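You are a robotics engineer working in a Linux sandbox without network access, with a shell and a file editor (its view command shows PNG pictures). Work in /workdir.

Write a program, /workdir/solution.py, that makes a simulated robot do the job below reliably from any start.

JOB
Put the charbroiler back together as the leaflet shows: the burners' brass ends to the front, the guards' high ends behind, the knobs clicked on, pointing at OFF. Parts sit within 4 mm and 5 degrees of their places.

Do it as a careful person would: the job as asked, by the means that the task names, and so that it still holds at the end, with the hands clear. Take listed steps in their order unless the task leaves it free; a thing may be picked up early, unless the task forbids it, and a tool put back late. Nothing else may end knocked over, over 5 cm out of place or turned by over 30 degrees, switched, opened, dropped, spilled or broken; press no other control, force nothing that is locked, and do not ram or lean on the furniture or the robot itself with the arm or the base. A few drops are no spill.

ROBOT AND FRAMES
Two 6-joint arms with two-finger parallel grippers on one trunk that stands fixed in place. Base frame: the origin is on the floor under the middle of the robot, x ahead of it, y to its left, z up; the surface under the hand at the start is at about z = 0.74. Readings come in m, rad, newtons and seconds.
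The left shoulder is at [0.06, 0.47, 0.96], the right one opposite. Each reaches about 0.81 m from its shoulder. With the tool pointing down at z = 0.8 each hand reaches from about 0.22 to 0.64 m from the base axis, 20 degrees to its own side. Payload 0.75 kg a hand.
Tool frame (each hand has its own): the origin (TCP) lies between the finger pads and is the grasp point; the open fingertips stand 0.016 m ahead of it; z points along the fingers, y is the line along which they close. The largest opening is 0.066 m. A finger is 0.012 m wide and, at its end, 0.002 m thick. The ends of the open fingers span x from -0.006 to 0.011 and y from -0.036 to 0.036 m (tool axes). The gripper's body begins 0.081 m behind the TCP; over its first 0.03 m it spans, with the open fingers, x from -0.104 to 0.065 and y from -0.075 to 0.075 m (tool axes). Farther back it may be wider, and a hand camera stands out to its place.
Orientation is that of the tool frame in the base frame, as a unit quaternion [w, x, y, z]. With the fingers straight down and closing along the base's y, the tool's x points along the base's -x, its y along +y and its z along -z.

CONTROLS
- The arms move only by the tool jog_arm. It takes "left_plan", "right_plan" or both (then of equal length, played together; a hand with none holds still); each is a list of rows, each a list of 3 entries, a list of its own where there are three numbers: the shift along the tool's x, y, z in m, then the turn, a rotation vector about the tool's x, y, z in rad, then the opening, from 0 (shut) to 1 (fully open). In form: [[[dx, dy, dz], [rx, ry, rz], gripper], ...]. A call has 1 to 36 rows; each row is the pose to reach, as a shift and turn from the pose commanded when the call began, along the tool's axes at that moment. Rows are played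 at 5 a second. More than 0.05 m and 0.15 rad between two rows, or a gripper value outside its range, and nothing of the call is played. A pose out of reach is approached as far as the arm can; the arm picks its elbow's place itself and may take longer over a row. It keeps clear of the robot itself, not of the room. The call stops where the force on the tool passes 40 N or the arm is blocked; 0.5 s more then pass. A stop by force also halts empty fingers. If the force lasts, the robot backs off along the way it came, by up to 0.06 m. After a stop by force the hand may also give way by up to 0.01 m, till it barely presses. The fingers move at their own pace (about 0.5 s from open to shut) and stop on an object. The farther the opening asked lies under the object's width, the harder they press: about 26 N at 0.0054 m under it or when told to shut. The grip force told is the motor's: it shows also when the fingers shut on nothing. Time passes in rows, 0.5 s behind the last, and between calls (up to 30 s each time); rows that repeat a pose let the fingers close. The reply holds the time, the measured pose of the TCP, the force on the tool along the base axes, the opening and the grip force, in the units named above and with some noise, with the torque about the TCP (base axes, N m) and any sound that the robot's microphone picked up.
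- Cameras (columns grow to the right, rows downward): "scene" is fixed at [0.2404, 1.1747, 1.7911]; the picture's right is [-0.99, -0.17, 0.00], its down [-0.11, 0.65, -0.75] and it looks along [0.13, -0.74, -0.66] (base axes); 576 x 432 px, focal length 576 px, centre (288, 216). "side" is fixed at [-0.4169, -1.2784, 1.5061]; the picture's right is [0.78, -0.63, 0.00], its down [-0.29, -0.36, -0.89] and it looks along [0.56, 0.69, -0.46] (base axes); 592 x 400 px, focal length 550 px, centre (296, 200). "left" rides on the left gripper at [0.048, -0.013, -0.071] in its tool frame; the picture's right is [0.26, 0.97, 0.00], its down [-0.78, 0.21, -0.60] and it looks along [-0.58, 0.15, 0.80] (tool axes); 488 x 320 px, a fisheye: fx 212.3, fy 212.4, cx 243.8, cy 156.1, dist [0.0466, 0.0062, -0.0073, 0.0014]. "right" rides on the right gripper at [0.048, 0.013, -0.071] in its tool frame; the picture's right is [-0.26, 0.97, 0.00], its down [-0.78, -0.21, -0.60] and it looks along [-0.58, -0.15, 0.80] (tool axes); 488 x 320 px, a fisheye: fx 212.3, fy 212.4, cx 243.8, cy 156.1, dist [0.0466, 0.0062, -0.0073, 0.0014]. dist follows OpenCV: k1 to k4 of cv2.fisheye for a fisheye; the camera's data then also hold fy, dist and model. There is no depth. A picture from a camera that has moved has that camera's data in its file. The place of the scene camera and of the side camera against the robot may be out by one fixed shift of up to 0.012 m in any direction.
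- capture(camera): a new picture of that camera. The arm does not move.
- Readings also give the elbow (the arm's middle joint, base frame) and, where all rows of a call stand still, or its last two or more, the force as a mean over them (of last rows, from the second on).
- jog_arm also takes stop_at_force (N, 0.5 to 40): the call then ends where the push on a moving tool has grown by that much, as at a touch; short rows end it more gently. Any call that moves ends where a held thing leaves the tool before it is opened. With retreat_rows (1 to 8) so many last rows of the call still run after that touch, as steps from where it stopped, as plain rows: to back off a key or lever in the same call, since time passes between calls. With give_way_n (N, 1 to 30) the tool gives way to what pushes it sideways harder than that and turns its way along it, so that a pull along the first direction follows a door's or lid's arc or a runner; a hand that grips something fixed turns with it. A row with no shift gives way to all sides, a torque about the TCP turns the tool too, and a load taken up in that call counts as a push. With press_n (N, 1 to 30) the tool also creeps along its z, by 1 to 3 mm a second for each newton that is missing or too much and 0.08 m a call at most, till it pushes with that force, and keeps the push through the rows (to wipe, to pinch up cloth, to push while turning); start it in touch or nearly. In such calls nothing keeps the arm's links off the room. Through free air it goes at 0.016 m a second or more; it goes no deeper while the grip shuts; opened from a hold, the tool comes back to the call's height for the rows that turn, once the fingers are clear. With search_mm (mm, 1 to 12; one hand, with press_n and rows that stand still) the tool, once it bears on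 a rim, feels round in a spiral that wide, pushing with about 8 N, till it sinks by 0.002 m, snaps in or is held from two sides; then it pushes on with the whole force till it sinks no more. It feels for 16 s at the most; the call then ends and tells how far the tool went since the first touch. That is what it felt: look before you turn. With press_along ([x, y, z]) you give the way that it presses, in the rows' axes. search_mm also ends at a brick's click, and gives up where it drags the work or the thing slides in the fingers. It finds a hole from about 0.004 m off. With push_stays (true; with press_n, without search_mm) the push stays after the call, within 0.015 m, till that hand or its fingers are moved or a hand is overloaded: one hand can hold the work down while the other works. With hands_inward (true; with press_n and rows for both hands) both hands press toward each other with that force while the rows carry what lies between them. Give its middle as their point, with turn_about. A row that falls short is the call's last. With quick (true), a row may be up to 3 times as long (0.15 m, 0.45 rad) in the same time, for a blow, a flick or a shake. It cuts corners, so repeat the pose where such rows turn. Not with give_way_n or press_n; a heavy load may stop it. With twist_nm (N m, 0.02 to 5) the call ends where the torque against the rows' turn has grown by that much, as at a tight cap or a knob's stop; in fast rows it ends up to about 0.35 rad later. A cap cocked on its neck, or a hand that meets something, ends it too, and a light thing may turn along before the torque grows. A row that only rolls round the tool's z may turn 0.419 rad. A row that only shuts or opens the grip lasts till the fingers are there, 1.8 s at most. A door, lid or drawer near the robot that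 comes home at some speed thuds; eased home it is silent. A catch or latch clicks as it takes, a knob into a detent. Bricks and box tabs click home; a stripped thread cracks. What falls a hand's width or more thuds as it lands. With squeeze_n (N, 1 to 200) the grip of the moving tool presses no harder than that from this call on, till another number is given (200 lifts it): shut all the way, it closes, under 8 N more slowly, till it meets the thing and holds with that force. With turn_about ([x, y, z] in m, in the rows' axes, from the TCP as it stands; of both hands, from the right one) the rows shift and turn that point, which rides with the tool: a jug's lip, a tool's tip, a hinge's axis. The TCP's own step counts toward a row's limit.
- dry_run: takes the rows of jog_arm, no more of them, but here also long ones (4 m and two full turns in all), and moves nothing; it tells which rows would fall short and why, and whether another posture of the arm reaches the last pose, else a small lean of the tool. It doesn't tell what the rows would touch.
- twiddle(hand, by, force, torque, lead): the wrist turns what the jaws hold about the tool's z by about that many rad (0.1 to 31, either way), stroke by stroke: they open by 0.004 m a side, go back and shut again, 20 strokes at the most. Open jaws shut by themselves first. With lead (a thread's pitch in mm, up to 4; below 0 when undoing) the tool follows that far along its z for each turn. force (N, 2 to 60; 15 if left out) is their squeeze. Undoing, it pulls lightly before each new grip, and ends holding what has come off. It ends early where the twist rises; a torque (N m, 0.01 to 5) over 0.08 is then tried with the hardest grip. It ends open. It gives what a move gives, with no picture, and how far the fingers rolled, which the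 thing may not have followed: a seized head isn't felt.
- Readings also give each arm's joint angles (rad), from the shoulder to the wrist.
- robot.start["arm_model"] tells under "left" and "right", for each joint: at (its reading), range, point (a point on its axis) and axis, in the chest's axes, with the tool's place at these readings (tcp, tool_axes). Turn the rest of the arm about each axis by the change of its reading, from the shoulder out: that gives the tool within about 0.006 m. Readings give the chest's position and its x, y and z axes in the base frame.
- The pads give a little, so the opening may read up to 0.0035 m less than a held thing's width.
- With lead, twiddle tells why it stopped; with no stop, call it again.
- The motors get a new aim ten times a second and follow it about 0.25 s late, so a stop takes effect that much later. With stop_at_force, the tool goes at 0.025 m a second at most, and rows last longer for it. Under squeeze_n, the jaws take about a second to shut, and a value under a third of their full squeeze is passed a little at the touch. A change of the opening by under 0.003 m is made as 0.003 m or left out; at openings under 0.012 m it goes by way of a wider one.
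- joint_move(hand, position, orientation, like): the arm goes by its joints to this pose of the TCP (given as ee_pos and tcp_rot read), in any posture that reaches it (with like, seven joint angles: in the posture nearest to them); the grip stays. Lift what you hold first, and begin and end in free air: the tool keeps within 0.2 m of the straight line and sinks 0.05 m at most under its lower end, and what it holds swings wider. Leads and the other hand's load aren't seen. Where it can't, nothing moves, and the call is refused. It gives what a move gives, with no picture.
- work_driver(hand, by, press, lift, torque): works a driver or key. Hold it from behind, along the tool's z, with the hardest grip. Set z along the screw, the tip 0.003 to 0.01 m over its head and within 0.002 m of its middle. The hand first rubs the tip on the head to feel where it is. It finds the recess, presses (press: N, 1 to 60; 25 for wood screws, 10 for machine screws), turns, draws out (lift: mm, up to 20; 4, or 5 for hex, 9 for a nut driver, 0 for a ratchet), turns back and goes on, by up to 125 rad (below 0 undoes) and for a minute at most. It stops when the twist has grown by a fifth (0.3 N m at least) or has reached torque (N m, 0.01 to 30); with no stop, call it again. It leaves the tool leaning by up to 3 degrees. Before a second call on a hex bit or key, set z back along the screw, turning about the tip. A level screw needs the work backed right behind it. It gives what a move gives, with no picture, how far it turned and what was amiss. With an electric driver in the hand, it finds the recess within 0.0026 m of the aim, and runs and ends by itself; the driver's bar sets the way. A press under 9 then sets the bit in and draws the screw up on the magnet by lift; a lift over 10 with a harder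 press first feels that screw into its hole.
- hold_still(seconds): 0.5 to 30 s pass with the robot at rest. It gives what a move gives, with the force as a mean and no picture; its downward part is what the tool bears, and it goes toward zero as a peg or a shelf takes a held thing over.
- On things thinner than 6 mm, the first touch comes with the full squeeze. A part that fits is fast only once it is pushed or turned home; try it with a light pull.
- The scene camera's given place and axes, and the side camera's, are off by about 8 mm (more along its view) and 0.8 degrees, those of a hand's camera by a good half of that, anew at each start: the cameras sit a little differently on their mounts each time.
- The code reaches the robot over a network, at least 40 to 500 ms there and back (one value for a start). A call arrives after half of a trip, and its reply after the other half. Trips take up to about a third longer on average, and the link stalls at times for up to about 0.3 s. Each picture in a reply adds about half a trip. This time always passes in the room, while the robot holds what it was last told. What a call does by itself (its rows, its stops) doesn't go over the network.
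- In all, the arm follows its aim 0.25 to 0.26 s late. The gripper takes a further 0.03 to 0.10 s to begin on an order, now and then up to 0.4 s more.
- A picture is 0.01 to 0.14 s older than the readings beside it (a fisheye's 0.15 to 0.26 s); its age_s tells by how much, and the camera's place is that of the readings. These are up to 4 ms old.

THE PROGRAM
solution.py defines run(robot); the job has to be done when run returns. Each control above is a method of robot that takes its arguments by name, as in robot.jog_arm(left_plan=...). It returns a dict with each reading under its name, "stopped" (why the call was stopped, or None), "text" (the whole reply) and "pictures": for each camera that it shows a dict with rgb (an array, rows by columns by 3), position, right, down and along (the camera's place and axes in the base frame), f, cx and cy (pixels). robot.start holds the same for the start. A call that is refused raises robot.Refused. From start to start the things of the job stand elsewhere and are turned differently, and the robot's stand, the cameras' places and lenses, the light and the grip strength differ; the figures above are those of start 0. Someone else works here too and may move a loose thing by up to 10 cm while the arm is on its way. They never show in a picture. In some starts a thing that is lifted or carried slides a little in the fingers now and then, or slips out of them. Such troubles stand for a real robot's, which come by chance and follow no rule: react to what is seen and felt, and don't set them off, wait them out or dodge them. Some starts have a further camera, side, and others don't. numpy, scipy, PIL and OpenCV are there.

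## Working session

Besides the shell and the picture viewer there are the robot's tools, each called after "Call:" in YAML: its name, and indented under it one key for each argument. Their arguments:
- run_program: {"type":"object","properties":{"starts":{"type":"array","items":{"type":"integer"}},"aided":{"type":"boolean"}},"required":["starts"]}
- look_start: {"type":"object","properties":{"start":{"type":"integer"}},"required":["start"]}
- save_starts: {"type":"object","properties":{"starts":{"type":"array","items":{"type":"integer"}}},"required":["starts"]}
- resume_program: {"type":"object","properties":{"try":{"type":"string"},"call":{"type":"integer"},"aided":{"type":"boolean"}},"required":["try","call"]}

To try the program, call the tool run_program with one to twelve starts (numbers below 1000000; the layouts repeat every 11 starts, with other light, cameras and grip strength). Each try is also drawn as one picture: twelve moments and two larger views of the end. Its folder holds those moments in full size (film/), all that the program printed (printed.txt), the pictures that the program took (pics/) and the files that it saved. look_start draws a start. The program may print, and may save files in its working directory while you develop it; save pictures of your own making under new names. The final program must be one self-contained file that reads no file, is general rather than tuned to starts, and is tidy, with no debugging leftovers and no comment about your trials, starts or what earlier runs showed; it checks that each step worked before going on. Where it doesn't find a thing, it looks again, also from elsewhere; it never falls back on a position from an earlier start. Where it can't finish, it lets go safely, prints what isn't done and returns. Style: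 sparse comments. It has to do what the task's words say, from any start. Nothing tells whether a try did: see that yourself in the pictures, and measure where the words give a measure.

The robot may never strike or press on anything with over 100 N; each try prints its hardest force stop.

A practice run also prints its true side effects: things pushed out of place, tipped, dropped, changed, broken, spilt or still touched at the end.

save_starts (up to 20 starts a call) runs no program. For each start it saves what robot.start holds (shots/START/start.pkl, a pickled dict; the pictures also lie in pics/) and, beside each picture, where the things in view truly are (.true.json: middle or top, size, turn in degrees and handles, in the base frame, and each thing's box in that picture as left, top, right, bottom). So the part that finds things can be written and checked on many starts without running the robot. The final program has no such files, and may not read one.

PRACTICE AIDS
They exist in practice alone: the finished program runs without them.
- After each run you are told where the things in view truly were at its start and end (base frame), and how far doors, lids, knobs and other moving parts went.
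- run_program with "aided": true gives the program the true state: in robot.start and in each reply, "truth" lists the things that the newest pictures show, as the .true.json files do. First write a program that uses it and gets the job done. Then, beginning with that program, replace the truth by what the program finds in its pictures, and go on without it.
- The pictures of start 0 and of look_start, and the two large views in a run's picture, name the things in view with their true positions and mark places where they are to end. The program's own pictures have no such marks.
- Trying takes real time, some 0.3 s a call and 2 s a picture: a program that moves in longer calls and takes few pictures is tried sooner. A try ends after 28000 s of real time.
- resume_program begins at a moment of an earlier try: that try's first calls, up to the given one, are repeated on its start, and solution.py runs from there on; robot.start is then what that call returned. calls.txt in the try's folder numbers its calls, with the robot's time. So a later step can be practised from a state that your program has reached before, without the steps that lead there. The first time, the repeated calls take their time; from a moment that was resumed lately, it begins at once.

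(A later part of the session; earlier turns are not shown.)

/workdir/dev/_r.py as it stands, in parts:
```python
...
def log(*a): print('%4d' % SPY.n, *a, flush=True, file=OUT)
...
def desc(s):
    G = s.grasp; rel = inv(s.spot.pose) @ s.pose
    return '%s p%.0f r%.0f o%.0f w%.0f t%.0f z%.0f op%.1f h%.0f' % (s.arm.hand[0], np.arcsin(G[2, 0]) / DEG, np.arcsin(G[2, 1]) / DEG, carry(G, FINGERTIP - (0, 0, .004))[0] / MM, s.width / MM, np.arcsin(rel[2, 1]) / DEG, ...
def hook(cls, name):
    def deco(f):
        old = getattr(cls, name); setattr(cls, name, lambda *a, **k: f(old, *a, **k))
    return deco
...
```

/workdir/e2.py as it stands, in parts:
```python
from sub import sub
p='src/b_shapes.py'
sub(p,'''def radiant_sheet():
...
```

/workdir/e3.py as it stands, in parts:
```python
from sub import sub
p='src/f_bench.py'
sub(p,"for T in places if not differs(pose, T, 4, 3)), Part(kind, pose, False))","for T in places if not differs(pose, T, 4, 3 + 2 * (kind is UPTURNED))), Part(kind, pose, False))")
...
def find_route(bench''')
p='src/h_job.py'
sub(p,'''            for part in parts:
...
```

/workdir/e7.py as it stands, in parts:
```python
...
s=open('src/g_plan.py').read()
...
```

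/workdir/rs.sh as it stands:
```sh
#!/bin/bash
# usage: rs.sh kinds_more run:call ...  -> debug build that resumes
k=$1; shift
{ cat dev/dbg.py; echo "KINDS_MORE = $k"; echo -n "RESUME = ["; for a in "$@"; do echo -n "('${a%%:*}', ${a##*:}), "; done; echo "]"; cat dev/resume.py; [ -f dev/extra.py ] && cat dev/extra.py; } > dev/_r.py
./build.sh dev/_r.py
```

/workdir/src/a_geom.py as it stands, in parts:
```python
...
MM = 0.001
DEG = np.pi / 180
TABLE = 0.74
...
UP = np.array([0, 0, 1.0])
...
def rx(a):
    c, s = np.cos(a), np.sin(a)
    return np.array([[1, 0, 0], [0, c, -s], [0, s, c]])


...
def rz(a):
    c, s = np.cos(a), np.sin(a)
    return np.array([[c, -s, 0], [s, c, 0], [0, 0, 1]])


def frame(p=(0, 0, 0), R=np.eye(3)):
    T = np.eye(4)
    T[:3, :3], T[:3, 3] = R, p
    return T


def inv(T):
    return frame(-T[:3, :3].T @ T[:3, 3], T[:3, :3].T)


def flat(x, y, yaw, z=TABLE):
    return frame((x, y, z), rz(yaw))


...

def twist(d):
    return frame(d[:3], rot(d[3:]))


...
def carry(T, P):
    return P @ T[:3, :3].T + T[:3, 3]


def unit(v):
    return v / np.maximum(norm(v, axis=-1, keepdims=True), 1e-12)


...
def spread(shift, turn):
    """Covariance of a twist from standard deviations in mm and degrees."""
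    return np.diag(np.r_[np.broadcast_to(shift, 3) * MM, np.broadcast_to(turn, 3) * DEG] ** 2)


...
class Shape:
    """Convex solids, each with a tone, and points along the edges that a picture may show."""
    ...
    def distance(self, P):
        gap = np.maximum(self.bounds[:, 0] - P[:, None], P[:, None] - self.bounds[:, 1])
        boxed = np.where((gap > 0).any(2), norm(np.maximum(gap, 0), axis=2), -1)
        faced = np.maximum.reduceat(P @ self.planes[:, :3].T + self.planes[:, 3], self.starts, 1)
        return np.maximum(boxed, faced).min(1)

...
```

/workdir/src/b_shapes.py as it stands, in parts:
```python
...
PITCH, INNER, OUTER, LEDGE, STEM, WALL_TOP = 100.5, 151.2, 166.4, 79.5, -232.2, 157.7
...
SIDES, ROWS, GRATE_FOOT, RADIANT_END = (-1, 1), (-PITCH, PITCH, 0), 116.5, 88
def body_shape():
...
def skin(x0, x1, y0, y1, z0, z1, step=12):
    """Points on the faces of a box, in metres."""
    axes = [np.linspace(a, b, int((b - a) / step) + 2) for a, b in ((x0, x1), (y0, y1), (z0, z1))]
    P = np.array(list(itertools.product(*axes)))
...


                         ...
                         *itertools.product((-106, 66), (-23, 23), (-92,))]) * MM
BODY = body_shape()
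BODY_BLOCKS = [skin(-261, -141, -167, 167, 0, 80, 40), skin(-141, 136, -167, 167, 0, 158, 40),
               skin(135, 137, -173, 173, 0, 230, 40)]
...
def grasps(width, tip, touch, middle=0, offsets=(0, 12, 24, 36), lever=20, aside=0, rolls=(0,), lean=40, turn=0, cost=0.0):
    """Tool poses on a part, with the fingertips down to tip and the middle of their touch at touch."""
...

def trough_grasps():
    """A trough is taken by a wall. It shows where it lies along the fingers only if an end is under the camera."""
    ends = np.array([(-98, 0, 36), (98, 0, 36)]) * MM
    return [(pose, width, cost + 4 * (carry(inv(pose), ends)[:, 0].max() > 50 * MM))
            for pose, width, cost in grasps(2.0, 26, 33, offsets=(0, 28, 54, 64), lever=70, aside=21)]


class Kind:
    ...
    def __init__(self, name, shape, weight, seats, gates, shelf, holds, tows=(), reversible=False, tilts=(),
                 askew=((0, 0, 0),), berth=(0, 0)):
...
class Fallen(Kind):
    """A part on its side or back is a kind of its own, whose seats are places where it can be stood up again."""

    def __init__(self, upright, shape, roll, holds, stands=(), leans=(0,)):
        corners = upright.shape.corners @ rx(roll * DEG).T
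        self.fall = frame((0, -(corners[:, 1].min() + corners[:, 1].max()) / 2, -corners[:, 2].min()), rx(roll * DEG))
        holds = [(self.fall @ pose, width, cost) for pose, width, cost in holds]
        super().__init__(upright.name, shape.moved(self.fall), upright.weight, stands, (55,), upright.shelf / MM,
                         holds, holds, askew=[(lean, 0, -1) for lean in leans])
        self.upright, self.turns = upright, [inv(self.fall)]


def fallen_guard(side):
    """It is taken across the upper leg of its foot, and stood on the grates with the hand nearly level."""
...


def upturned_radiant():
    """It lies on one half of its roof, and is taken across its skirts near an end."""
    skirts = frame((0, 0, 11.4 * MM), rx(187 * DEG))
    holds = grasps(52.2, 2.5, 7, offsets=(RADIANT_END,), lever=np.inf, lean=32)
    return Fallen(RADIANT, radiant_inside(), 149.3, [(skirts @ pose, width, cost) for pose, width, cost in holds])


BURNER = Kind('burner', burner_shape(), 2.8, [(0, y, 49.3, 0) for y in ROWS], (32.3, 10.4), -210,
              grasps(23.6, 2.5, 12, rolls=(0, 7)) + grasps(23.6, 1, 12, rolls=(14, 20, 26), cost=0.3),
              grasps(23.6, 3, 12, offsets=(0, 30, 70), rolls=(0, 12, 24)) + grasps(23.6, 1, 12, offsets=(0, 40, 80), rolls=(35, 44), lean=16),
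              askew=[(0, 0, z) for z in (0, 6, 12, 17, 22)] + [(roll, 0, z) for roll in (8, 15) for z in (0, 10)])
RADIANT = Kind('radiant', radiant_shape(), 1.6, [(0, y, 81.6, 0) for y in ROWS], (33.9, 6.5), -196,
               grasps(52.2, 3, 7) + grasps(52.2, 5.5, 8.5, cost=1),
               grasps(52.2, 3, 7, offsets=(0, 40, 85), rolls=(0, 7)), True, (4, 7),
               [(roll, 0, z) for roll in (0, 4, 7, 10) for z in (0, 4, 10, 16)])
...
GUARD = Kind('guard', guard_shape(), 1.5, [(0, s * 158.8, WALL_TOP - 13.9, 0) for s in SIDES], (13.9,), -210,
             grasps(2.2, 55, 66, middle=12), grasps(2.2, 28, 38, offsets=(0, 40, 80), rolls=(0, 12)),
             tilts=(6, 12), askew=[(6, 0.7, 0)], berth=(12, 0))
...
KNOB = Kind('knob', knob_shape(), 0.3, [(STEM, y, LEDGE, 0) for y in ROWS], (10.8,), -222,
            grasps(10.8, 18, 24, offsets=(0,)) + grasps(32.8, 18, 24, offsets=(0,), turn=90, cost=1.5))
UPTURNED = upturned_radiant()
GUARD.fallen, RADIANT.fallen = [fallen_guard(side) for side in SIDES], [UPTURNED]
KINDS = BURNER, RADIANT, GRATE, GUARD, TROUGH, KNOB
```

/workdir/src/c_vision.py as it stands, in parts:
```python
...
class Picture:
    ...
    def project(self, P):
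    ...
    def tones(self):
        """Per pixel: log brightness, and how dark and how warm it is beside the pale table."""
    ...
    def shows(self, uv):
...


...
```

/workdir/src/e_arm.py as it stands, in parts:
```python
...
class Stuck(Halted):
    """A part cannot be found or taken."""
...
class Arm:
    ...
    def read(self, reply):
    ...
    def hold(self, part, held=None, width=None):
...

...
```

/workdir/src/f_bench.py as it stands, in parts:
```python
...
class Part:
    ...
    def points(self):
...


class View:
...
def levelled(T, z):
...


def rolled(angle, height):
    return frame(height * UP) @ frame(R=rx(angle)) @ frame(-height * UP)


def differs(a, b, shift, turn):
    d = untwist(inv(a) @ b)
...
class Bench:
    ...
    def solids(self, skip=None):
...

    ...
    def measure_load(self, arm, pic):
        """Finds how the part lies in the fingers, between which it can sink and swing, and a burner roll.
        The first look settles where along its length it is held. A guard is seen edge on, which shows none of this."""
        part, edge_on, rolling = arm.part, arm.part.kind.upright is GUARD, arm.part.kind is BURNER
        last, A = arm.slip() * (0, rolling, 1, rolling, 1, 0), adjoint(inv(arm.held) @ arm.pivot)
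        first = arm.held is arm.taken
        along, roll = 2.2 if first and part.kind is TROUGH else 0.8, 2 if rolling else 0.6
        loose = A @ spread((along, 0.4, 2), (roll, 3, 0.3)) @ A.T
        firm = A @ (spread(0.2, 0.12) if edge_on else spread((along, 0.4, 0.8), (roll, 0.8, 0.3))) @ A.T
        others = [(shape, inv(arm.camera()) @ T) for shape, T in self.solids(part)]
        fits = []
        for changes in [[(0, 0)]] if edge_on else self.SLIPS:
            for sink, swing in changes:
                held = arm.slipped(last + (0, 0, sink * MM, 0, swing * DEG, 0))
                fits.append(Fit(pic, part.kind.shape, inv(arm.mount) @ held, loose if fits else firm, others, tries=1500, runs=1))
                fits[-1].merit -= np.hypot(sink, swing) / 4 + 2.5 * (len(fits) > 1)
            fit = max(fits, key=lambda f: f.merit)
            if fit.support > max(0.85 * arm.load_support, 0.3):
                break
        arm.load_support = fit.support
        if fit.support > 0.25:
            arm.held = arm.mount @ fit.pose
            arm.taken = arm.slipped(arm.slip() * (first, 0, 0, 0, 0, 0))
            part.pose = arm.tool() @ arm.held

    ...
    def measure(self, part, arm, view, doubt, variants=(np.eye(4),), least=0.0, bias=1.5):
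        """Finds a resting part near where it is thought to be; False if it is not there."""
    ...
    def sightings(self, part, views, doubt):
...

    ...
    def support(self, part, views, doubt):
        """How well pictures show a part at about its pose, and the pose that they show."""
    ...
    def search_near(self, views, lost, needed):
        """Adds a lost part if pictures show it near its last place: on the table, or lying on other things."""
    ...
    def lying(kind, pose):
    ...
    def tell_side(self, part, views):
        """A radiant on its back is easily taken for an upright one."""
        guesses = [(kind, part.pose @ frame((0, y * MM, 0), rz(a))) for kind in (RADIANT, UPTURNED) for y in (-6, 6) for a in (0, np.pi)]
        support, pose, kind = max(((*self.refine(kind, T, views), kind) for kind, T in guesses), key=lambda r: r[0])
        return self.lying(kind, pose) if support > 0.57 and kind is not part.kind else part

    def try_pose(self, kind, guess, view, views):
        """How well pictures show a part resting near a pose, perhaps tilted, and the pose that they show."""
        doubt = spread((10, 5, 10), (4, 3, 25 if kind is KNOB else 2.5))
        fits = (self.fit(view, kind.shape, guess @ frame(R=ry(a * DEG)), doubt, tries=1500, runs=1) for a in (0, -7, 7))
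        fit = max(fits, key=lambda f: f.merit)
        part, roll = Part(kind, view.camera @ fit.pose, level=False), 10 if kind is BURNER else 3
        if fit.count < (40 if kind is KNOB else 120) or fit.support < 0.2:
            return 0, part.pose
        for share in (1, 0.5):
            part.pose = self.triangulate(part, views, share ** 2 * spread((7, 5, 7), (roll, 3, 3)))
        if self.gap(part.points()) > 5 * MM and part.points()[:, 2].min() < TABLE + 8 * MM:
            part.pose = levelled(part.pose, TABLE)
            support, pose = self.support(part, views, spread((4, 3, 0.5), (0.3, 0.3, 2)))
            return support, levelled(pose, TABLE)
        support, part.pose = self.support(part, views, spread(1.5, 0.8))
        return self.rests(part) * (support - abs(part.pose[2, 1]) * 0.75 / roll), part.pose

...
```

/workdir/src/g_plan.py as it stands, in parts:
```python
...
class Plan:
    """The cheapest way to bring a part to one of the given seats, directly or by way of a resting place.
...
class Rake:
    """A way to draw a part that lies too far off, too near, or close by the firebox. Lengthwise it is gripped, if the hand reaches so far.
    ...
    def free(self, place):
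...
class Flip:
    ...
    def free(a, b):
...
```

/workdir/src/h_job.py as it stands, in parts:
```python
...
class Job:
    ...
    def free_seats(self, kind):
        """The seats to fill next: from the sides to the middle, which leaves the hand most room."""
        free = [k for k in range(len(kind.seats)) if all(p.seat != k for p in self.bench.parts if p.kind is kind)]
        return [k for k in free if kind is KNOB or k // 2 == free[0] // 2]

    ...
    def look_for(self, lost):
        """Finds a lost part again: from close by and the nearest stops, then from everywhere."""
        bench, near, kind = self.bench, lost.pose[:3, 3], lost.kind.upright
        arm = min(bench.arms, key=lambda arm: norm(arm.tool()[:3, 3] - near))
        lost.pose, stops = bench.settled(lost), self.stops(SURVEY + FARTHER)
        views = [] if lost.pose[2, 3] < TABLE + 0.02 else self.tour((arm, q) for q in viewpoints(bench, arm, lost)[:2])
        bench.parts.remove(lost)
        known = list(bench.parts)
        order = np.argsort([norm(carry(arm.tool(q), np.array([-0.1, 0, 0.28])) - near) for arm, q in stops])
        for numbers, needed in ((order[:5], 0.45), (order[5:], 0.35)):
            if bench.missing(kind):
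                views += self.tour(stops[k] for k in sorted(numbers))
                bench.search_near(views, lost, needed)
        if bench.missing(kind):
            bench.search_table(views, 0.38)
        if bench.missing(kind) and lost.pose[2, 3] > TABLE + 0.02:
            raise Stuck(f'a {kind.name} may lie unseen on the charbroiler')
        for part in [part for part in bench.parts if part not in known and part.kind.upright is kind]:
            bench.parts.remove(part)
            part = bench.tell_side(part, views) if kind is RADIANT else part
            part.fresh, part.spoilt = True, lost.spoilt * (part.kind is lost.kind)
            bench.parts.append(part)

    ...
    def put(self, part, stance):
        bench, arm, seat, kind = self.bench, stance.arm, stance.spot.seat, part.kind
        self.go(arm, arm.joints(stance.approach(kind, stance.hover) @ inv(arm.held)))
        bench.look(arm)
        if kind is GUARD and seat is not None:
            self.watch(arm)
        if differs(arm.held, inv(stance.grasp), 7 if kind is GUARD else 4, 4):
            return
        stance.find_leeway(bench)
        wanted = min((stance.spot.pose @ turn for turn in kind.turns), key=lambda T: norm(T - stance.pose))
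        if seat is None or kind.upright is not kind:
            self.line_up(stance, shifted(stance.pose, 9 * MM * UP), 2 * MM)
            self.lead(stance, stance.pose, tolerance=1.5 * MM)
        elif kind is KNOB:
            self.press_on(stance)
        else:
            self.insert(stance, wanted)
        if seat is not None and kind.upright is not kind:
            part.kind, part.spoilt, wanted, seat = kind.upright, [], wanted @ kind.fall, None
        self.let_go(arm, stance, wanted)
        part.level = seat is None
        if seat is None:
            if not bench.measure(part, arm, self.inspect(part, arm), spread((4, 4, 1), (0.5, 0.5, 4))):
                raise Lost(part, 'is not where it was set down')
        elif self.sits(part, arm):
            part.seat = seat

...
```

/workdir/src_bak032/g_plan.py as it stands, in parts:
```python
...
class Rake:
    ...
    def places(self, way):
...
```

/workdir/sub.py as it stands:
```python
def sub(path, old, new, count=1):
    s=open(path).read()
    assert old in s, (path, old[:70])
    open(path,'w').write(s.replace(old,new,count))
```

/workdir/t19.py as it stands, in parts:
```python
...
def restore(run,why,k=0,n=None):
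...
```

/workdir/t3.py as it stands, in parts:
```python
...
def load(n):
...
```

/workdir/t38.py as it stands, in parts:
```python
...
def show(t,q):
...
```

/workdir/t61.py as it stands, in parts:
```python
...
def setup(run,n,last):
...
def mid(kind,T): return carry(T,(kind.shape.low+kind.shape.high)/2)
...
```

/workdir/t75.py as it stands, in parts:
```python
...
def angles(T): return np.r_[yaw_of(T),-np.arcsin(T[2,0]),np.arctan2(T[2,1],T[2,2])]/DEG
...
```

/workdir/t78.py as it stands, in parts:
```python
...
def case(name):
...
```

Call:
resume_program:
  try: "049_start106"
  call: 538
  aided: true

```text
start 106: the program ran to its end; ended at 1628 s after 128 calls; force stops 0; side effects: none; picture: runs/051_start106/film.png
truly, at the start (base frame, m): tube burner middle [0.243, 0.202, 0.752], turned -1.0 degrees; flame radiant middle [0.525, 0.209, 0.753], turned 3.0 degrees; tube burner middle [0.397, 0.243, 0.752], turned 0.0 degrees; flame radiant middle [0.611, 0.183, 0.753], turned 5.0 degrees; tube burner middle [0.448, 0.224, 0.752], turned -5.0 degrees; flame radiant middle [0.702, 0.22, 0.753], turned -1.0 degrees; cast iron grate middle [0.33, -0.451, 0.752], turned 11.0 degrees; cast iron grate middle [0.433, -0.432, 0.752], turned 2.0 degrees; cast iron grate middle [0.514, -0.468, 0.752], turned -2.0 degrees; cast iron grate middle [0.62, -0.445, 0.752], turned -4.0 degrees; cast iron grate middle [0.769, -0.457, 0.752], turned -9.0 degrees; splash guard middle [0.568, 0.373, 0.781], turned -84.0 degrees; splash guard middle [0.467, 0.457, 0.781], turned -85.0 degrees; grease trough middle [0.588, -0.708, 0.76], turned -94.0 degrees; gas knob middle [0.283, -0.617, 0.755], turned 109.0 degrees; gas knob middle [0.423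, -0.626, 0.755], turned -123.0 degrees
truly, at the end (base frame, m): tube burner middle [0.568, -0.219, 0.802], turned -90.0 degrees; flame radiant middle [0.571, -0.219, 0.835], turned -90.0 degrees; tube burner middle [0.571, -0.119, 0.802], turned -90.0 degrees; flame radiant middle [0.569, -0.019, 0.835], turned -90.0 degrees; tube burner middle [0.57, -0.019, 0.802], turned -90.0 degrees; flame radiant middle [0.571, -0.122, 0.835], turned -90.0 degrees; cast iron grate middle [0.571, -0.241, 0.868], turned 90.0 degrees; cast iron grate middle [0.571, 0.001, 0.868], turned 90.0 degrees; cast iron grate middle [0.514, -0.468, 0.752], turned -2.0 degrees; cast iron grate middle [0.62, -0.445, 0.752], turned -4.0 degrees; cast iron grate middle [0.769, -0.457, 0.752], turned -9.0 degrees; splash guard middle [0.569, 0.372, 0.781], turned -84.0 degrees; splash guard middle [0.467, 0.457, 0.781], turned -85.0 degrees; grease trough middle [0.588, -0.708, 0.76], turned -94.0 degrees; gas knob middle [0.283, -0.617, 0.755], turned 109.0 degrees; gas knob middle [0.423, -0.626, 0.755], turned -123.0 degrees
the left arm has no clear way
a grate slipped out of the fingers
enough
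seated 332000 calls 128 sim 1628 cpu 202
```

```bash
cd /workdir; grep -v "creep err" runs/051_start106/log.txt | sed -n 8,75p | cut -c1-210
```

```text
  19 look body n1255 s0.53 dtool [-0.1 -0.1 -0.5  0.  -0.1  0. ]
  21 look body n1193 s0.55 dtool [ 0.3  0.1  0.2  0.   0.  -0. ]
  21 search 0 found; missing {'grate': 1} []
  21 search near [('grate', array([538., -62., 853.]), False, 'true-mine [ 0.1 -0.9  1.3] yaw 13.9')]
  21 PLAN grate [538. -62. 853.] cost inf 0.0s seat None 
  21 PLAN grate [538. -62. 853.] cost inf 0.0s seat None 
  21 PLAN grate [538. -62. 853.] cost 27.4 0.5s seat 1 l p-40 r0 o-7 w10 t11 z0 op2.5 h50 | l p-40 r0 o-7 w10 t0 z0 op5.0 h50 | r p40 r0 o1 w10 t0 z0 op5.0 h50 | r p40 r0 o1 w10 t0 z0 op5.0 h26
  26 look body n610 s0.48 dtool [-0.2 -0.1  0.  -0.   0.   0.1]
  26 measure grate True n469 s0.41 d [-1.1 -0.9  0.8 -0.3 -0.  -0.3] true-mine [ 0.8 -0.8 -0.1] yaw 14.1
  28 look body n527 s0.46 dtool [-0.2 -0.1 -0.2  0.   0.   0.1]
  28 measure grate True n344 s0.38 d [-0.9  0.5  0.4  0.2  0.   0.1] true-mine [ 1.7 -1.5 -0.3] yaw 14.1
  35 fingers 0.0 -> 11.9 F27 moved [-0.2 -0.6 -0.5  0.2  0.1 -0.3]
  38 look body n539 s0.52 dtool [-0.1 -0.1  0.4 -0.  -0.  -0. ] | load s0.39/12 d[ 2.4 -0.1  2.4 -0.1  3.9  0.1] true-mine [ 2.2 -1.5 -1.5] yaw 10.9
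  38 PLAN grate [533. -61. 900.] cost 15.5 0.3s seat 1 l p-44 r-0 o-7 w10 t0 z0 op5.0 h50 | r p40 r0 o1 w10 t0 z0 op5.0 h50 | r p40 r0 o1 w10 t0 z0 op5.0 h26
  38 TROUBLE the left arm has no clear way
  39 PLAN grate [531. -35. 924.] cost 18.5 0.3s seat 1 l p-44 r-0 o-7 w10 t0 z0 op5.0 h50 | r p40 r0 o1 w10 t0 z0 op5.0 h50 | r p40 r0 o1 w10 t0 z0 op5.0 h26
  42 look body n439 s0.55 dtool [-0.1 -0.3  0.2  0.  -0.1 -0. ] | load s0.43/3 d[ 0.2  0.2 -0.   0.1  0.1 -0.1] | x-5.4 y-1.4,-1.1 z39.7,32.0 true-mine [ 3.2  1.2 -1.1] yaw -0.0
  45 look body n349 s0.66 dtool [ 0.   0.3 -0.1 -0.   0.  -0.1] | load s0.46/3 d[-0.1 -0.   0.2  0.1  0.2 -0.1] | x-0.1 y0.8,0.4 z8.4,7.5 true-mine [ 3.3  1.4 -0.2] yaw 0.2
  51 look body n612 s0.59 dtool [-0.1  0.1 -0.   0.  -0.   0. ]
  51 measure grate True n508 s0.56 d [0.8 0.6 0.  0.  0.  0.2] true-mine [2.4 1.5 0.7] yaw -0.2
  51 PLAN grate [ 374. -156.  820.] cost 8.9 0.2s seat 1 r p40 r0 o1 w10 t0 z0 op5.0 h50 | r p40 r0 o1 w10 t0 z0 op5.0 h26
  56 look body n517 s0.63 dtool [-0.1 -0.1  0.1  0.  -0.   0.1]
  56 measure grate True n995 s0.63 d [0.9 0.1 0.  0.  0.  0.2] true-mine [1.5 1.4 0.7] yaw -0.3
  58 look body n362 s0.62 dtool [-0.2 -0.3  0.3  0.   0.  -0. ]
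  58 measure grate True n758 s0.58 d [-1.6  0.3  0.   0.   0.   0.2] true-mine [3.1 1.1 0.7] yaw -0.5
  63 fingers 0.0 -> 10.9 F26 moved [-0.  -0.2 -0.2  0.  -0.1 -0.1]
  66 look body n320 s0.70 dtool [-0.2 -0.1 -0.2  0.  -0.1  0.1] | load s0.62/3 d[ 0.2 -0.4 -0.3  0.1  0.   0.2] true-mine [2.  1.1 0.4] yaw 0.4
  66 PLAN grate [ 373. -155.  869.] cost 6.0 0.1s seat 1 r p40 r0 o1 w10 t0 z0 op5.0 h26
  71 look body n450 s0.53 dtool [ 0.2 -0.1  0.4  0.   0.1 -0. ] | load s0.46/12 d[-6.5  0.2  8.1 -1.1 -0.2 -0.7] | x-0.9 y10.6,10.3 z18.6,17.1 true-mine [ 0.9  1.3 -0.1] yaw 0.2
  71 PLAN grate [570.  -9. 873.] cost 5.4 0.1s seat 1 r p40 r-1 o1 w10 t0 z0 op5.0 h26
  72 !! jog_arm stopped in row 3 (right hand): the held thing left the tool; the commanded pose is now the measured one right joints allow a turn about the tool's z of: [5.061, -0.873] / stopped in row 3 (right
  72 TROUBLE a grate slipped out of the fingers
  77 look body n970 s0.51 dtool [ 0.2  0.1 -0.2  0.   0.  -0.1]
  79 look body n1291 s0.50 dtool [ 0.3 -0.  -0.4  0.  -0.   0. ]
  84 look body n1002 s0.52 dtool [ 0.   0.2  0.  -0.  -0.   0. ]
  86 look body n719 s0.55 dtool [ 0.4  0.1 -0.5 -0.  -0.  -0. ]
  90 look body n1338 s0.60 dtool [ 0.1  0.4 -0.6  0.  -0.1 -0. ]
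  92 look body n1256 s0.54 dtool [ 0.  -0.3 -0.5  0.  -0.1  0. ]
  94 look body n1186 s0.56 dtool [ 0.2  0.3  0.2 -0.   0.   0. ]
  94 search 0 found; missing {'grate': 1} []
  94 search near [('grate', array([569., -15., 856.]), False, 'true-mine [ 0.3 -1.5  0.3] yaw 0.5')]
  94 PLAN grate [569. -15. 856.] cost 10.0 0.2s seat 1 r p40 r0 o-1 w10 t6 z0 op5.0 h50 | r p40 r0 o-1 w10 t0 z0 op5.0 h26
  97 look body n549 s0.61 dtool [ 0.3  0.  -0.   0.   0.  -0. ]
  97 measure grate True n987 s0.58 d [-0.2  0.1 -0.1 -0.1 -0.3  0. ] true-mine [ 0.6 -1.6  0.3] yaw 0.5
  99 look body n365 s0.56 dtool [-0.1 -0.2 -0.   0.  -0.   0. ]
  99 measure grate True n775 s0.60 d [ 0.  -0.   0.7  0.4  0.  -0.1] true-mine [ 0.6 -1.5 -0.4] yaw 0.6
 104 fingers 0.0 -> 11.9 F26 moved [ 0.6 -0.3  0.1  0.1  0.1 -0.2]
 107 look body n552 s0.52 dtool [ 0.1  0.3 -0.   0.   0.   0. ] | load s0.56/3 d[ 0.5 -0.4 -0.5 -0.   0.1  0.2] true-mine [ 1.5 -1.4 -0.7] yaw -0.4
 107 PLAN grate [568. -14. 906.] cost 6.3 0.1s seat 1 r p40 r0 o-1 w10 t0 z0 op5.0 h26
 109 look body n398 s0.53 dtool [-0.2 -0.1  0.2  0.  -0.  -0. ] | load s0.60/3 d[ 0.3  0.1 -0.3  0.  -0.2 -0. ] | x-1.4 y-11.0,-10.5 z21.7,18.0 true-mine [ 2.1 -0.8 -1.1] yaw -0.0
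 113 look body n425 s0.51 dtool [ 0.  -0.1  0.3  0.   0.   0. ] | load s0.59/3 d[ 0.1  0.  -0.1 -0.  -0.1 -0. ] | x-4.3 y-3.9,-3.9 z21.1,19.4 true-mine [ 2.  -0.6 -0.5] yaw 0.1
 118 look body n379 s0.45 dtool [-0.1  0.1 -0.3  0.  -0.   0.1] | load s0.60/3 d[-0.2 -0.   0.2 -0.1 -0.8  0.2] | x0.6 y-2.3,-2.1 z6.6,3.0 true-mine [ 2.1 -1.2 -1.1] yaw 0.0
 128 look body n706 s0.55 dtool [ 0.1  0.1 -0.1  0.  -0.  -0. ]
 128 measure grate True n791 s0.58 d [ 0.8 -0.1  0.8  0.1  0.1 -0.1] true-mine [ 1.  -1.4 -0.1] yaw 0.2
 128 SITS grate [ 0.8 -0.1  0.   0.   0.  -0.1] true-mine [ 1.  -1.4  0.7] yaw 0.2
 128 END sim 1628 s cpu 202 s
```

```bash
cd /workdir && cat > t85.py <<'E'
exec(open('t78.py').read().split("if __name__=='__main__':\n  for name")[0])
def tops(B,part,views):
    out=[]
    inside,rim=skin(-84,-69,-3,3,23,23,3),np.vstack([skin(-97,-92,-7,7,23,23,3),skin(-61,-54,-7,7,23,23,3)])
    for view,fit in B.sightings(part,views,spread(1.5,.8)):
        uv=[view.pic.project(carry(fit.pose,P)) for P in (inside,rim)]
        if all(view.pic.shows(u).all() for u in uv):
            a,b=(view.pic.read(view.pic.tones(),u).mean(0) for u in uv)
            out.append('%.2f/w%.1f,%.1f/%.0f°'%(b[0]-a[0],a[2],b[2],np.arccos(unit(inv(fit.pose)[:3,3]-(-.076,0,.023))[2])/DEG))
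    return out
B,lost,views,true=case('75'); T=levelled(true,TABLE+.0597); p=Part(BURNER,T,False); print('75 upright support',B.support(p,views,spread(2,1))[0],tops(B,p,views),[np.mean(s.distance(carry(inv(q),p.points()))<3*MM) for s,q in B.solids()][:1])
for a in sys.argv[1:]:
    run,n=a.split(':'); n=int(n)
    L=open('runs/%s/log.txt'%run).read().split('\n'); l=next(l for l in L if 'search near' in l and int(l.split()[0])>n); last=int(l.split()[0])
    B,lost,views,tr=setup(run,n,last); best=max((B.support(Part(BURNER,flat(*tr[0][0][:2],(tr[0][1]+90+f)*DEG,tr[0][0][2]-.012)),views,spread(3,1.5)) for f in (0,180)),key=lambda r:r[0])
    p=Part(BURNER,best[1]); print(a,'%.2f'%best[0],tops(B,p,views))
import glob
for f in sorted(glob.glob('runs/049_start*/dump.pkl')+glob.glob('runs/048_start*/dump.pkl'))[::2]:
    run=f.split('/')[1]; B,S=restore(run,'advance',0); D=pickle.load(open(f,'rb'))[:14]; views=[]
    for d in D:
        if d['load'] is not None or any(p[2] is not None for p in d['parts']): break
        v=View.__new__(View); v.pic,v.camera,v.cov=Picture(d['raw']),d['camera'],d['cov']; views.append(v)
    print(run,[tops(B,p,views) for p in B.parts if p.kind is BURNER])
E
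OMP_NUM_THREADS=1 timeout 200 python3 t85.py 035_start59:192 042_start75:86 044_start84:125 044_start86:122 048_start93:191
```

```text
75 upright support 0.40869827833133787 ['0.08/w1.0,1.0/56°'] [np.float64(0.4141791044776119)]
035_start59:192 0.55 ['0.46/w0.3,1.0/25°', '0.41/w0.6,1.0/28°', '0.46/w0.4,1.0/23°']
042_start75:86 0.75 ['0.51/w0.4,1.0/28°', '0.48/w0.1,1.0/2°', '0.51/w0.3,1.0/21°', '0.49/w0.2,1.0/5°']
044_start84:125 0.56 ['0.39/w0.6,1.0/42°', '0.50/w0.2,1.0/17°', '0.22/w0.3,1.0/68°']
044_start86:122 0.63 ['0.48/w0.1,1.0/13°', '0.41/w0.5,1.0/46°', '0.44/w0.0,1.0/39°']
048_start93:191 0.40 ['-0.09/w1.0,1.0/11°', '-0.02/w1.0,1.0/24°']
048_start88 [['0.38/w0.0,1.0/34°', '0.32/w0.0,1.0/38°'], ['-0.05/w0.0,0.0/49°', '-0.10/w0.0,0.3/54°'], ['-0.07/w0.0,0.0/51°', '-0.11/w0.0,0.0/56°']]
048_start90 [[], [], []]
048_start92 [['-0.02/w0.0,0.0/51°', '0.48/w0.1,1.0/12°'], ['0.38/w0.5,1.0/51°', '0.05/w0.0,0.2/26°'], ['0.23/w0.1,0.0/54°']]
048_start94 [['0.34/w0.0,1.0/46°', '0.33/w0.0,1.0/50°'], ['0.50/w0.0,0.5/42°', '0.39/w0.0,0.4/46°'], []]
048_start96 [['-0.16/w0.0,0.0/14°'], ['0.43/w0.3,1.0/21°'], ['0.28/w0.7,1.0/29°', '0.46/w0.3,1.0/15°']]
048_start98 [['0.32/w0.0,1.0/47°', '0.31/w0.0,1.0/51°'], ['0.24/w0.0,0.6/52°'], ['0.17/w0.0,0.0/50°', '-0.00/w0.0,0.0/55°']]
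049_start101 [[], [], []]
049_start103 [['0.40/w0.0,1.0/56°', '0.40/w0.0,0.9/63°'], ['0.14/w0.1,0.6/57°', '0.12/w0.0,0.6/63°'], ['-0.16/w0.0,0.0/64°', '0.00/w0.0,0.0/70°']]
049_start105 [['0.36/w0.0,1.0/45°', '0.34/w0.0,1.0/51°'], ['0.60/w0.0,0.6/41°', '0.10/w0.0,0.3/48°'], []]
049_start107 [['-0.02/w0.0,0.0/20°', '-0.02/w0.0,0.1/45°', '0.39/w0.3,0.9/15°'], ['0.46/w0.4,1.0/24°', '-0.02/w0.0,0.0/47°', '0.43/w0.2,1.0/2°']]
049_start109 [['0.38/w0.5,1.0/49°', '0.36/w0.2,0.9/22°', '0.29/w0.0,1.0/47°', '0.29/w0.0,1.0/52°'], ['0.00/w0.0,0.0/49°', '0.48/w0.1,1.0/9°', '0.16/w0.0,0.0/50°', '0.02/w0.0,0.1/56°'], ['0.02/w0.0,0.1/70°', '0.30/w0.0,0.6/52°', '-0.03/w0.0,0.0/47°', '0.47/w0.1,1.0/1°']]
```

```bash
cd /workdir && python3 - <<'E'
import pickle
D=pickle.load(open('runs/048_start93/dump.pkl','rb'))
for d in (D[-1],next(d for d in D if d['n']>192)): print(d['n'],[(t['centre'],t['yaw'],t.get('tilt')) for t in d['truth'] if t['name']=='tube burner'])
E
cat > e4.py <<'E'
from sub import sub
p='src/f_bench.py'
sub(p,'''def rolled(angle, height):
    return frame(height * UP) @ frame(R=rx(angle)) @ frame(-height * UP)


''','')
sub('src/a_geom.py','''def twist(d):''','''def rolled(angle, height):
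    return frame(height * UP) @ frame(R=rx(angle)) @ frame(-height * UP)


def twist(d):''')
sub(p,'''        return self.lying(kind, pose) if support > 0.57 and kind is not part.kind else part
''','''        return self.lying(kind, pose) if support > 0.57 and kind is not part.kind else part

    def tell_top(self, part, views):
        """A burner lies upright if the top of its brass end has a dark window."""
        for pose in (part.pose, part.pose @ frame(R=rz(np.pi))):
            contrasts = []
            for view, fit in self.sightings(Part(part.kind, pose), views, spread(1.5, 0.8)):
                uv = [view.pic.project(carry(fit.pose, P)) for P in (WINDOW, WINDOW_RIM)]
                window, rim = (view.pic.read(view.pic.tones(), spots).mean(0) for spots in uv)
                if view.pic.shows(np.vstack(uv)).all() and rim[2] > 0.8:
                    contrasts.append(rim[0] - window[0])
            if contrasts:
                return Part(BURNER if max(contrasts) > 0.18 else ROLLED, pose, part.level)
        return Part(BURNER, part.pose, part.level)
''')
sub(p,"arm.part.kind.upright is GUARD, arm.part.kind is BURNER","arm.part.kind.upright is GUARD, arm.part.kind.upright is BURNER")
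sub(p,"10 if kind is BURNER else 3","10 if kind.upright is BURNER else 3")
p='src/b_shapes.py'
sub(p,'''def upturned_radiant():''','''def rolled_burner():
    """Whichever side is up, it is given a quarter turn on the ledge, and looked at again."""
    side = rolled(-90 * DEG, 12 * MM)
    holds = [(side @ pose, width, cost) for pose, width, cost in grasps(23.6, 1, 12, offsets=(0, 12), rolls=(0, 26, 32))]
    stands = [(-210, y, LEDGE, yaw) for y in (-50, 50) for yaw in (-90, 90)]
    return Fallen(BURNER, Shape(BURNER.shape.solids), 90, holds, stands, (22, 27, 32))


def upturned_radiant():''')
sub(p,'''UPTURNED = upturned_radiant()
GUARD.fallen, RADIANT.fallen = [fallen_guard(side) for side in SIDES], [UPTURNED]
''','''ROLLED, UPTURNED = rolled_burner(), upturned_radiant()
BURNER.fallen, RADIANT.fallen, GUARD.fallen = [ROLLED], [UPTURNED], [fallen_guard(side) for side in SIDES]
''')
sub(p,'''BODY = body_shape()
''','''WINDOW, WINDOW_RIM = skin(-84, -69, -3, 3, 23, 23, 3), np.vstack([skin(x, x + 6, -7, 7, 23, 23, 3) for x in (-97, -61)])
BODY = body_shape()
''')
p='src/h_job.py'
sub(p,'''            part = bench.tell_side(part, views) if kind is RADIANT else part
''','''            if kind in (BURNER, RADIANT):
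                part = (bench.tell_top if kind is BURNER else bench.tell_side)(part, views)
''')
sub(p,'''        if seat is None:
            if not bench.measure(part, arm, self.inspect''','''        if kind is ROLLED:
            self.look_for(part)
        elif seat is None:
            if not bench.measure(part, arm, self.inspect''')
sub(p,'''        return [k for k in free if kind is KNOB or k // 2 == free[0] // 2]''','''        return [k for k in free if kind in (KNOB, ROLLED) or k // 2 == free[0] // 2]''')
E
python3 e4.py && cat > t86.py <<'E'
exec(open('t75.py').read().split("if __name__=='__main__':\n    run")[0])
for a in sys.argv[1:]:
    run,n=a.split(':'); n=int(n)
    L=open('runs/%s/log.txt'%run).read().split('\n'); last=next(int(l.split()[0]) for l in L if 'search near' in l and int(l.split()[0])>n)
    B,lost,views,tr=setup(run,n,last)
    k=len(B.parts); t=time.time(); B.search_near(views,lost,.45); show=lambda p:(p.kind is ROLLED,mid(p.kind,p.pose)/MM,angles(p.pose),p.level)
    print('==',a,'%.0fs'%(time.time()-t),len(views),[show(p) for p in B.parts[k:]],'true',[(t[0]/MM,t[1]+90) for t in tr],flush=True)
    if B.parts[k:]:
        p=B.tell_top(B.parts.pop(),views); print('   ',show(p),flush=True); B.parts.append(p)
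        p.kind=ROLLED; J=Job.__new__(Job); J.bench=B
        for slack in (0,3):
            t=time.time(); P=Plan(B,p,J.free_seats(ROLLED),slack*MM); print('    ',slack,'%.1f %.1fs'%(P.cost,time.time()-t),[desc(s) for s in P.steps],P.steps and P.steps[-1].spot.seat)
            if P.steps: break
E
export OMP_NUM_THREADS=1; (timeout 300 python3 t86.py 048_start93:191 035_start59:192 044_start84:125 > view/o1.txt 2>&1 &  timeout 300 python3 t86.py 042_start75:86 044_start86:122 > view/o2.txt 2>&1; wait); cat view/o1.txt view/o2.txt
```

```text
326 [([0.198, 0.311, 0.752], -178.0, 90), ([0.519, -0.069, 0.802], -90.0, 0), ([0.519, 0.131, 0.802], -90.0, 0)]
196 [([0.198, 0.311, 0.752], -178.0, 90), ([0.339, 0.394, 0.752], 4.0, 0), ([0.519, 0.131, 0.802], -90.0, 0)]
== 048_start93:191 47s 5 [(True, array([196.7, 310.8, 751.8]), array([96.7, -0. ,  0. ]), True)] true [(array([196.9, 311.4, 752. ]), -88.0)]
    (True, array([196.7, 310.8, 751.8]), array([96.7, -0. ,  0. ]), True)
     0 inf 1.4s [] []
     3 inf 1.4s [] []
== 035_start59:192 52s 5 [(True, array([445.9, 293.3, 751.8]), array([93.6, -0. ,  0. ]), True)] true [(array([444.6, 292.7, 752. ]), 93.0)]
    (False, array([446.1, 293.3, 752. ]), array([93.6, -0. ,  0. ]), True)
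     0 7.9 0.7s ['l b1.21 p-7 r-26 o-0 t0 y0 z0 op3.5 h50', 'l b1.25 p-7 r-26 o-0 t-68 y-15 z10 op3.5 h59'] 3
== 044_start84:125 41s 7 [(True, array([374.9, -81.1, 831.3]), array([95.4, -0. ,  0. ]), True)] true [(array([374.8, -82.6, 832. ]), 95.0)]
    (False, array([375. , -81.1, 831.5]), array([95.4, -0. ,  0. ]), True)
     0 13.4 3.4s ['r b0.61 p0 r26 o12 t0 y0 z0 op2.5 h50', 'r b1.48 p0 r26 o12 t-68 y-15 z10 op2.5 h59'] 3
== 042_start75:86 66s 5 [(True, array([245.1, 313.4, 751.8]), array([104.,  -0.,   0.]), True)] true [(array([246.1, 312.4, 752. ]), 104.0), (array([522.7, -52.1, 815. ]), -8.0)]
    (False, array([245.3, 313.5, 752. ]), array([104.,  -0.,   0.]), True)
     0 7.7 0.4s ['l b2.20 p-14 r-26 o-0 t0 y0 z0 op3.5 h50', 'l b1.46 p-14 r-26 o-0 t-68 y-15 z10 op3.5 h59'] 1
== 044_start86:122 51s 7 [(True, array([310.3,  29.6, 834. ]), array([-90.5,  -3. ,   1.8]), False)] true [(array([311. ,  28.4, 832. ]), 270.0)]
    (False, array([310.2,  29.6, 834.2]), array([-90.5,  -3. ,   1.8]), False)
     0 8.3 1.2s ['l b1.19 p7 r26 o12 t0 y0 z0 op5.0 h50', 'l b1.85 p7 r26 o12 t-68 y-15 z10 op2.5 h59'] 3
```

```bash
cd /workdir && cat runs/048_start93/printed.txt; grep -v "creep err" runs/048_start93/log.txt | awk '$1>=191' | grep -v "look body" | cut -c1-180 | head -50; cat > t87.py <<'E'
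exec(open('t75.py').read().split("if __name__=='__main__':\n    run")[0])
B,S=restore('048_start93','trouble',0,191); [x.hold(None) for x in B.arms]; del B.parts[S['lost']]
for kind in (BURNER,ROLLED):
  p=Part(kind,flat(.1967,.3108,96.7*DEG,TABLE)); B.parts.append(p)
  for berth in (13,3,-3):
    t=time.time(); r=Rake(B,p,berth*MM); print(berth,r.need,r.tools and (r.places[-1][:2,3]/MM,r.opening,r.gripping,[round(np.arccos(-T[2,2])/DEG) for T in r.tools]),'%.1f'%(time.time()-t))
  B.parts.pop()
E
OMP_NUM_THREADS=1 timeout 100 python3 t87.py
```

```text
a burner does not hang right in the fingers
a burner is not where it was seen
a burner slipped out of the fingers
no burner can be taken
not done: burners, radiants, grates, guards, troughs, knobs
seated 200000 calls 327 sim 1025 cpu 214
 191 !! jog_arm stopped in row 24 (left hand): the held thing left the tool; the commanded pose is now the measured one left joints allow a turn about the tool's z of: [5.236, -0.8
 191 TROUBLE a burner slipped out of the fingers
 204 search 0 found; missing {'burner': 1} []
 204 search near []
 259 search 1 found; missing {} [('burner', array([197., 311.]), 'true-mine [ 0.6 -0.3  0. ] yaw 175.3')]
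 259 search near [('burner', array([197., 311., 740.]), True, 'true-mine [ 0.6 -0.3  0. ] yaw 175.3')]
 259 PLAN burner [338. 395. 740.] cost 9.9 9.8s seat 0 l p16 r0 o1 w24 t0 z0 op7.0 h50 | l p16 r0 o1 w24 t0 z0 op5.0 h50 | l p-14 r-26 o-12 w24 t0 z0 op3.5 h50 | l p-14 r-26 o-12 w
 263 measure burner True n254 s0.81 d [ 0.6  1.8  0.   0.   0.  -0.3] true-mine [-0.3 -1.4  0. ] yaw 0.5
 265 measure burner True n248 s0.77 d [ 0.1 -0.   0.   0.   0.   0.1] true-mine [-0.4 -1.4  0. ] yaw 0.4
 271 fingers 0.0 -> 22.9 F33 moved [ 0.1  0.1 -0.3  0.1 -0.2 -0. ]
 274 PLAN burner [336. 395. 791.] cost 9.7 7.2s seat 0 l p17 r-1 o1 w24 t0 z0 op5.0 h50 | l p-14 r-26 o-12 w24 t0 z0 op3.5 h50 | l p-14 r-26 o-12 w24 t-8 z2 op7.0 h45
 286 measure burner True n259 s0.73 d [-0.6  0.4  0.   0.   0.  -0.1] true-mine [ 0.6 -0.1  0.5] yaw 0.1
 286 PLAN burner [310.  32. 820.] cost 7.0 5.9s seat 0 l p-21 r-26 o-0 w24 t0 z0 op3.5 h50 | l p-21 r-26 o-0 w24 t-8 z2 op7.0 h45
 289 measure burner True n189 s0.75 d [-0.2 -0.6  0.   0.   0.   0.2] true-mine [0.8 0.4 0.5] yaw -0.1
 291 measure burner True n195 s0.72 d [ 0.3 -0.3  0.   0.   0.  -0. ] true-mine [0.5 0.7 0.5] yaw -0.1
 300 fingers 0.0 -> 22.9 F33 moved [-0.6 -0.7  0.2  0.1 -0.1  0.1]
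 303 PLAN burner [310.  33. 868.] cost 4.8 0.5s seat 0 l p-22 r-25 o-1 w24 t-8 z2 op7.0 h45
 326 measure burner True n301 s0.53 d [ 0.3  1.1 -0.8 -0.  -0.8  0.2] true-mine [-0.9  0.5  1.5] yaw -0.1
 326 SITS burner [0.3 1.1 0.  0.  0.  0.2] true-mine [-1.1  0.5  0.7] yaw -0.1
 326 PLAN burner [197. 311. 740.] cost inf 2.1s seat None 
 326 RAKE burner None []
 326 PLAN burner [197. 311. 740.] cost inf 2.1s seat None 
 326 RAKE burner None []
 326 PLAN burner [197. 311. 740.] cost inf 2.4s seat None 
 326 RAKE burner None []
 327 END sim 1025 s cpu 214 s
13 0.11329999999999998 [] 8.5
3 0.11329999999999998 [] 9.6
-3 0.11329999999999998 (array([260.8, 358.6]), 0.0376, True, [38, 38, 38, 38]) 3.7
13 0.11329999999999998 [] 1.7
3 0.11329999999999998 [] 2.0
-3 0.11329999999999998 [] 24.3
```

```bash
cd /workdir && cat > e5.py <<'E'
from sub import sub
p='src/b_shapes.py'
sub(p,"def __init__(self, upright, shape, roll, holds, stands=(), leans=(0,)):","def __init__(self, upright, shape, roll, holds, stands=(), leans=(0,), tows=()):")
sub(p,"holds, holds, askew=[(lean","holds, tows or holds, askew=[(lean")
sub(p,"offsets=(0, 12), rolls=(0, 26, 32))]","offsets=(0, 12), rolls=(26, 32))]")
sub(p,"stands, (22, 27, 32))","stands, (22, 27, 32), burner_tows())")
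sub(p,'''              grasps(23.6, 3, 12, offsets=(0, 30, 70), rolls=(0, 12, 24)) + grasps(23.6, 1, 12, offsets=(0, 40, 80), rolls=(35, 44), lean=16),
''','''              burner_tows(),
''')
sub(p,'''def trough_grasps():''','''def burner_tows():
    return (grasps(23.6, 3, 12, offsets=(0, 30, 70), rolls=(0, 12, 24))
            + grasps(23.6, 1, 12, offsets=(0, 40, 80), rolls=(35, 44), lean=16))


def trough_grasps():''')
E
python3 e5.py && OMP_NUM_THREADS=1 timeout 100 python3 t87.py | tail -1 && cat > dev/extra.py <<'E'
@hook(Job, 'advance')
def _(old, job, kind):
    global FIRST
    if not FIRST:
        FIRST = 1
        job.bench.parts.sort(key=lambda p: p.kind is not ROLLED)
    if not any(p.kind is ROLLED for p in job.bench.parts): raise Stuck('enough')
    old(job, kind)
@hook(Job, 'loose')
def _(old, job, kind):
    return [p for p in old(job, kind) if p.kind is ROLLED]
FIRST = 0
E
./rs.sh 1 048_start93:191 && rm dev/extra.py
```

```text
-3 0.11329999999999998 (array([260.8, 358.6]), 0.0376, True, [38, 38, 38, 38]) 5.4
2756 solution.py
```

Call:
resume_program:
  try: "048_start93"
  call: 191
  aided: true

```text
start 93: the program ran to its end; ended at 841 s after 65 calls; force stops 0; side effects: none; picture: runs/052_start93/film.png
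truly, at the start (base frame, m): tube burner middle [0.264, 0.413, 0.752], turned 11.0 degrees; flame radiant middle [0.47, 0.36, 0.753], turned 0.0 degrees; tube burner middle [0.337, 0.391, 0.752], turned -1.0 degrees; flame radiant middle [0.563, 0.355, 0.753], turned -1.0 degrees; tube burner middle [0.39, 0.333, 0.752], turned 7.0 degrees; flame radiant middle [0.658, 0.344, 0.753], turned -2.0 degrees; cast iron grate middle [0.258, -0.324, 0.752], turned -14.0 degrees; cast iron grate middle [0.378, -0.315, 0.752], turned 4.0 degrees; cast iron grate middle [0.474, -0.302, 0.752], turned -1.0 degrees; cast iron grate middle [0.555, -0.303, 0.752], turned 3.0 degrees; cast iron grate middle [0.697, -0.304, 0.752], turned 21.0 degrees; splash guard middle [0.457, 0.551, 0.781], turned -103.0 degrees; splash guard middle [0.439, 0.67, 0.781], turned -100.0 degrees; grease trough middle [0.698, -0.546, 0.76], turned 89.0 degrees; gas knob middle [0.334, -0.548, 0.755], turned -69.0 degrees; gas knob middle [0.397, -0.505, 0.755], turned -80.0 degrees
truly, at the end (base frame, m): tube burner middle [0.311, -0.018, 0.832], turned 180.0 degrees; flame radiant middle [0.47, 0.36, 0.753], turned 0.0 degrees; tube burner middle [0.339, 0.394, 0.752], turned 4.0 degrees; flame radiant middle [0.563, 0.355, 0.753], turned -1.0 degrees; tube burner middle [0.519, 0.131, 0.802], turned -90.0 degrees; flame radiant middle [0.658, 0.344, 0.753], turned -2.0 degrees; cast iron grate middle [0.258, -0.324, 0.752], turned -14.0 degrees; cast iron grate middle [0.378, -0.315, 0.752], turned 4.0 degrees; cast iron grate middle [0.474, -0.302, 0.752], turned -1.0 degrees; cast iron grate middle [0.555, -0.303, 0.752], turned 3.0 degrees; cast iron grate middle [0.697, -0.304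, 0.752], turned 21.0 degrees; splash guard middle [0.457, 0.551, 0.781], turned -103.0 degrees; splash guard middle [0.439, 0.67, 0.781], turned -100.0 degrees; grease trough middle [0.698, -0.546, 0.76], turned 89.0 degrees; gas knob middle [0.334, -0.548, 0.755], turned -69.0 degrees; gas knob middle [0.397, -0.505, 0.755], turned -80.0 degrees
enough
seated 100000 calls 65 sim 840 cpu 143
```

```bash
cd /workdir; grep -v "creep err" runs/052_start93/log.txt | grep -v "look body.*\]$" | cut -c1-200; python3 - <<'E'
import pickle
D=pickle.load(open('runs/052_start93/dump.pkl','rb'))
for d in (D[-1],): print(d['n'],[(t['centre'],t['yaw'],t.get('tilt')) for t in d['truth'] if t['name']=='tube burner'])
E
```

```text
   0 RESUME 048_start93 191
   0 TROUBLE a burner lost
  13 search 1 found; missing {} [('burner', array([197., 311.]), 'true-mine [ 1.4 11.5  0.2] yaw 175.4')]
  13 search near [('burner0', array([197., 311., 740.]), True, 'true-mine [ 1.4 11.5  0.2] yaw 175.4')]
  13 PLAN burner0 [197. 311. 740.] cost inf 1.3s seat None 
  13 RAKE burner None []
  13 PLAN burner0 [197. 311. 740.] cost inf 1.4s seat None 
  13 RAKE burner None []
  13 PLAN burner0 [197. 311. 740.] cost inf 1.2s seat None 
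  13 RAKE burner (array([ 40. , -69.3,   0. ]), 0.0376, True, 'roll -35') [38, 38, 38, 38]
  16 measure burner True n114 s0.67 d [1.4 0.3 0.  0.  0.  0.1] true-mine [ 0.  11.2  0.2] yaw 175.3
  22 fingers 0.0 -> 31.2 F33 moved [-0.4 -0.   0.3  0.1 -0.1  0.2]
  26 measure burner True n125 s0.60 d [-10.2   7.    0.    0.    0.    3.4] true-mine [-12.9  -3.1   0.2] yaw -90.1
  26 PLAN burner0 [255. 349. 740.] cost 8.3 1.5s seat 1 l p-14 r-32 o0 w24 t0 z0 op3.5 h50 | l p-14 r-32 o0 w24 t-68 z10 op5.0 h59
  29 measure burner True n142 s0.76 d [ 0.8 -1.9  0.   0.   0.   0.1] true-mine [-13.8  -1.2   0.2] yaw -90.2
  31 measure burner True n169 s0.75 d [-2.5 -0.1  0.   0.   0.  -0.4] true-mine [-11.3  -1.1   0.2] yaw -89.8
  37 fingers 0.0 -> 22.9 F33 moved [-0.1 -0.7  0.9  0.2 -0.   0.4]
  40 look body n326 s0.67 dtool [ 0.2  0.4  0.3  0.   0.  -0.1] | load s0.73/3 d[-0.3  0.1  0.  -0.3  0.  -0.1] true-mine [-2.3 10.7  0.2] yaw -164.0
  40 PLAN burner0 [256. 348. 788.] cost 6.3 0.1s seat 1 l p-14 r-32 o1 w24 t-68 z10 op5.0 h59
  42 look body n841 s0.61 dtool [-0.1  0.  -0.3  0.  -0.  -0.1] | load s0.62/12 d[ 0.2  0.2  0.3  0.8 -0.1 -0.3] | x1.8 y1.5,3.6 z55.0,55.6 true-mine [ 1.1 11.5  0.5] yaw -179.6
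  45 look body n452 s0.77 dtool [-0.2  0.5  0.8 -0.  -0.1  0.1] | load s0.59/3 d[-0.1  0.   0.2  0.8 -0.1 -0.3] | x0.7 y-0.3,-1.3 z8.6,8.9 true-mine [ 1.  11.8  1.1] yaw -179.7
  65 search 0 found; missing {'burner': 1} []
  65 search near [('burner0', array([310.,   4., 820.]), True, 'true-mine [-21.7  10.6   0.7] yaw -179.8')]
  65 END sim 840 s cpu 143 s
65 [([0.311, -0.018, 0.832], 180.0, 180), ([0.339, 0.394, 0.752], 4.0, 0), ([0.519, 0.131, 0.802], -90.0, 0)]
```

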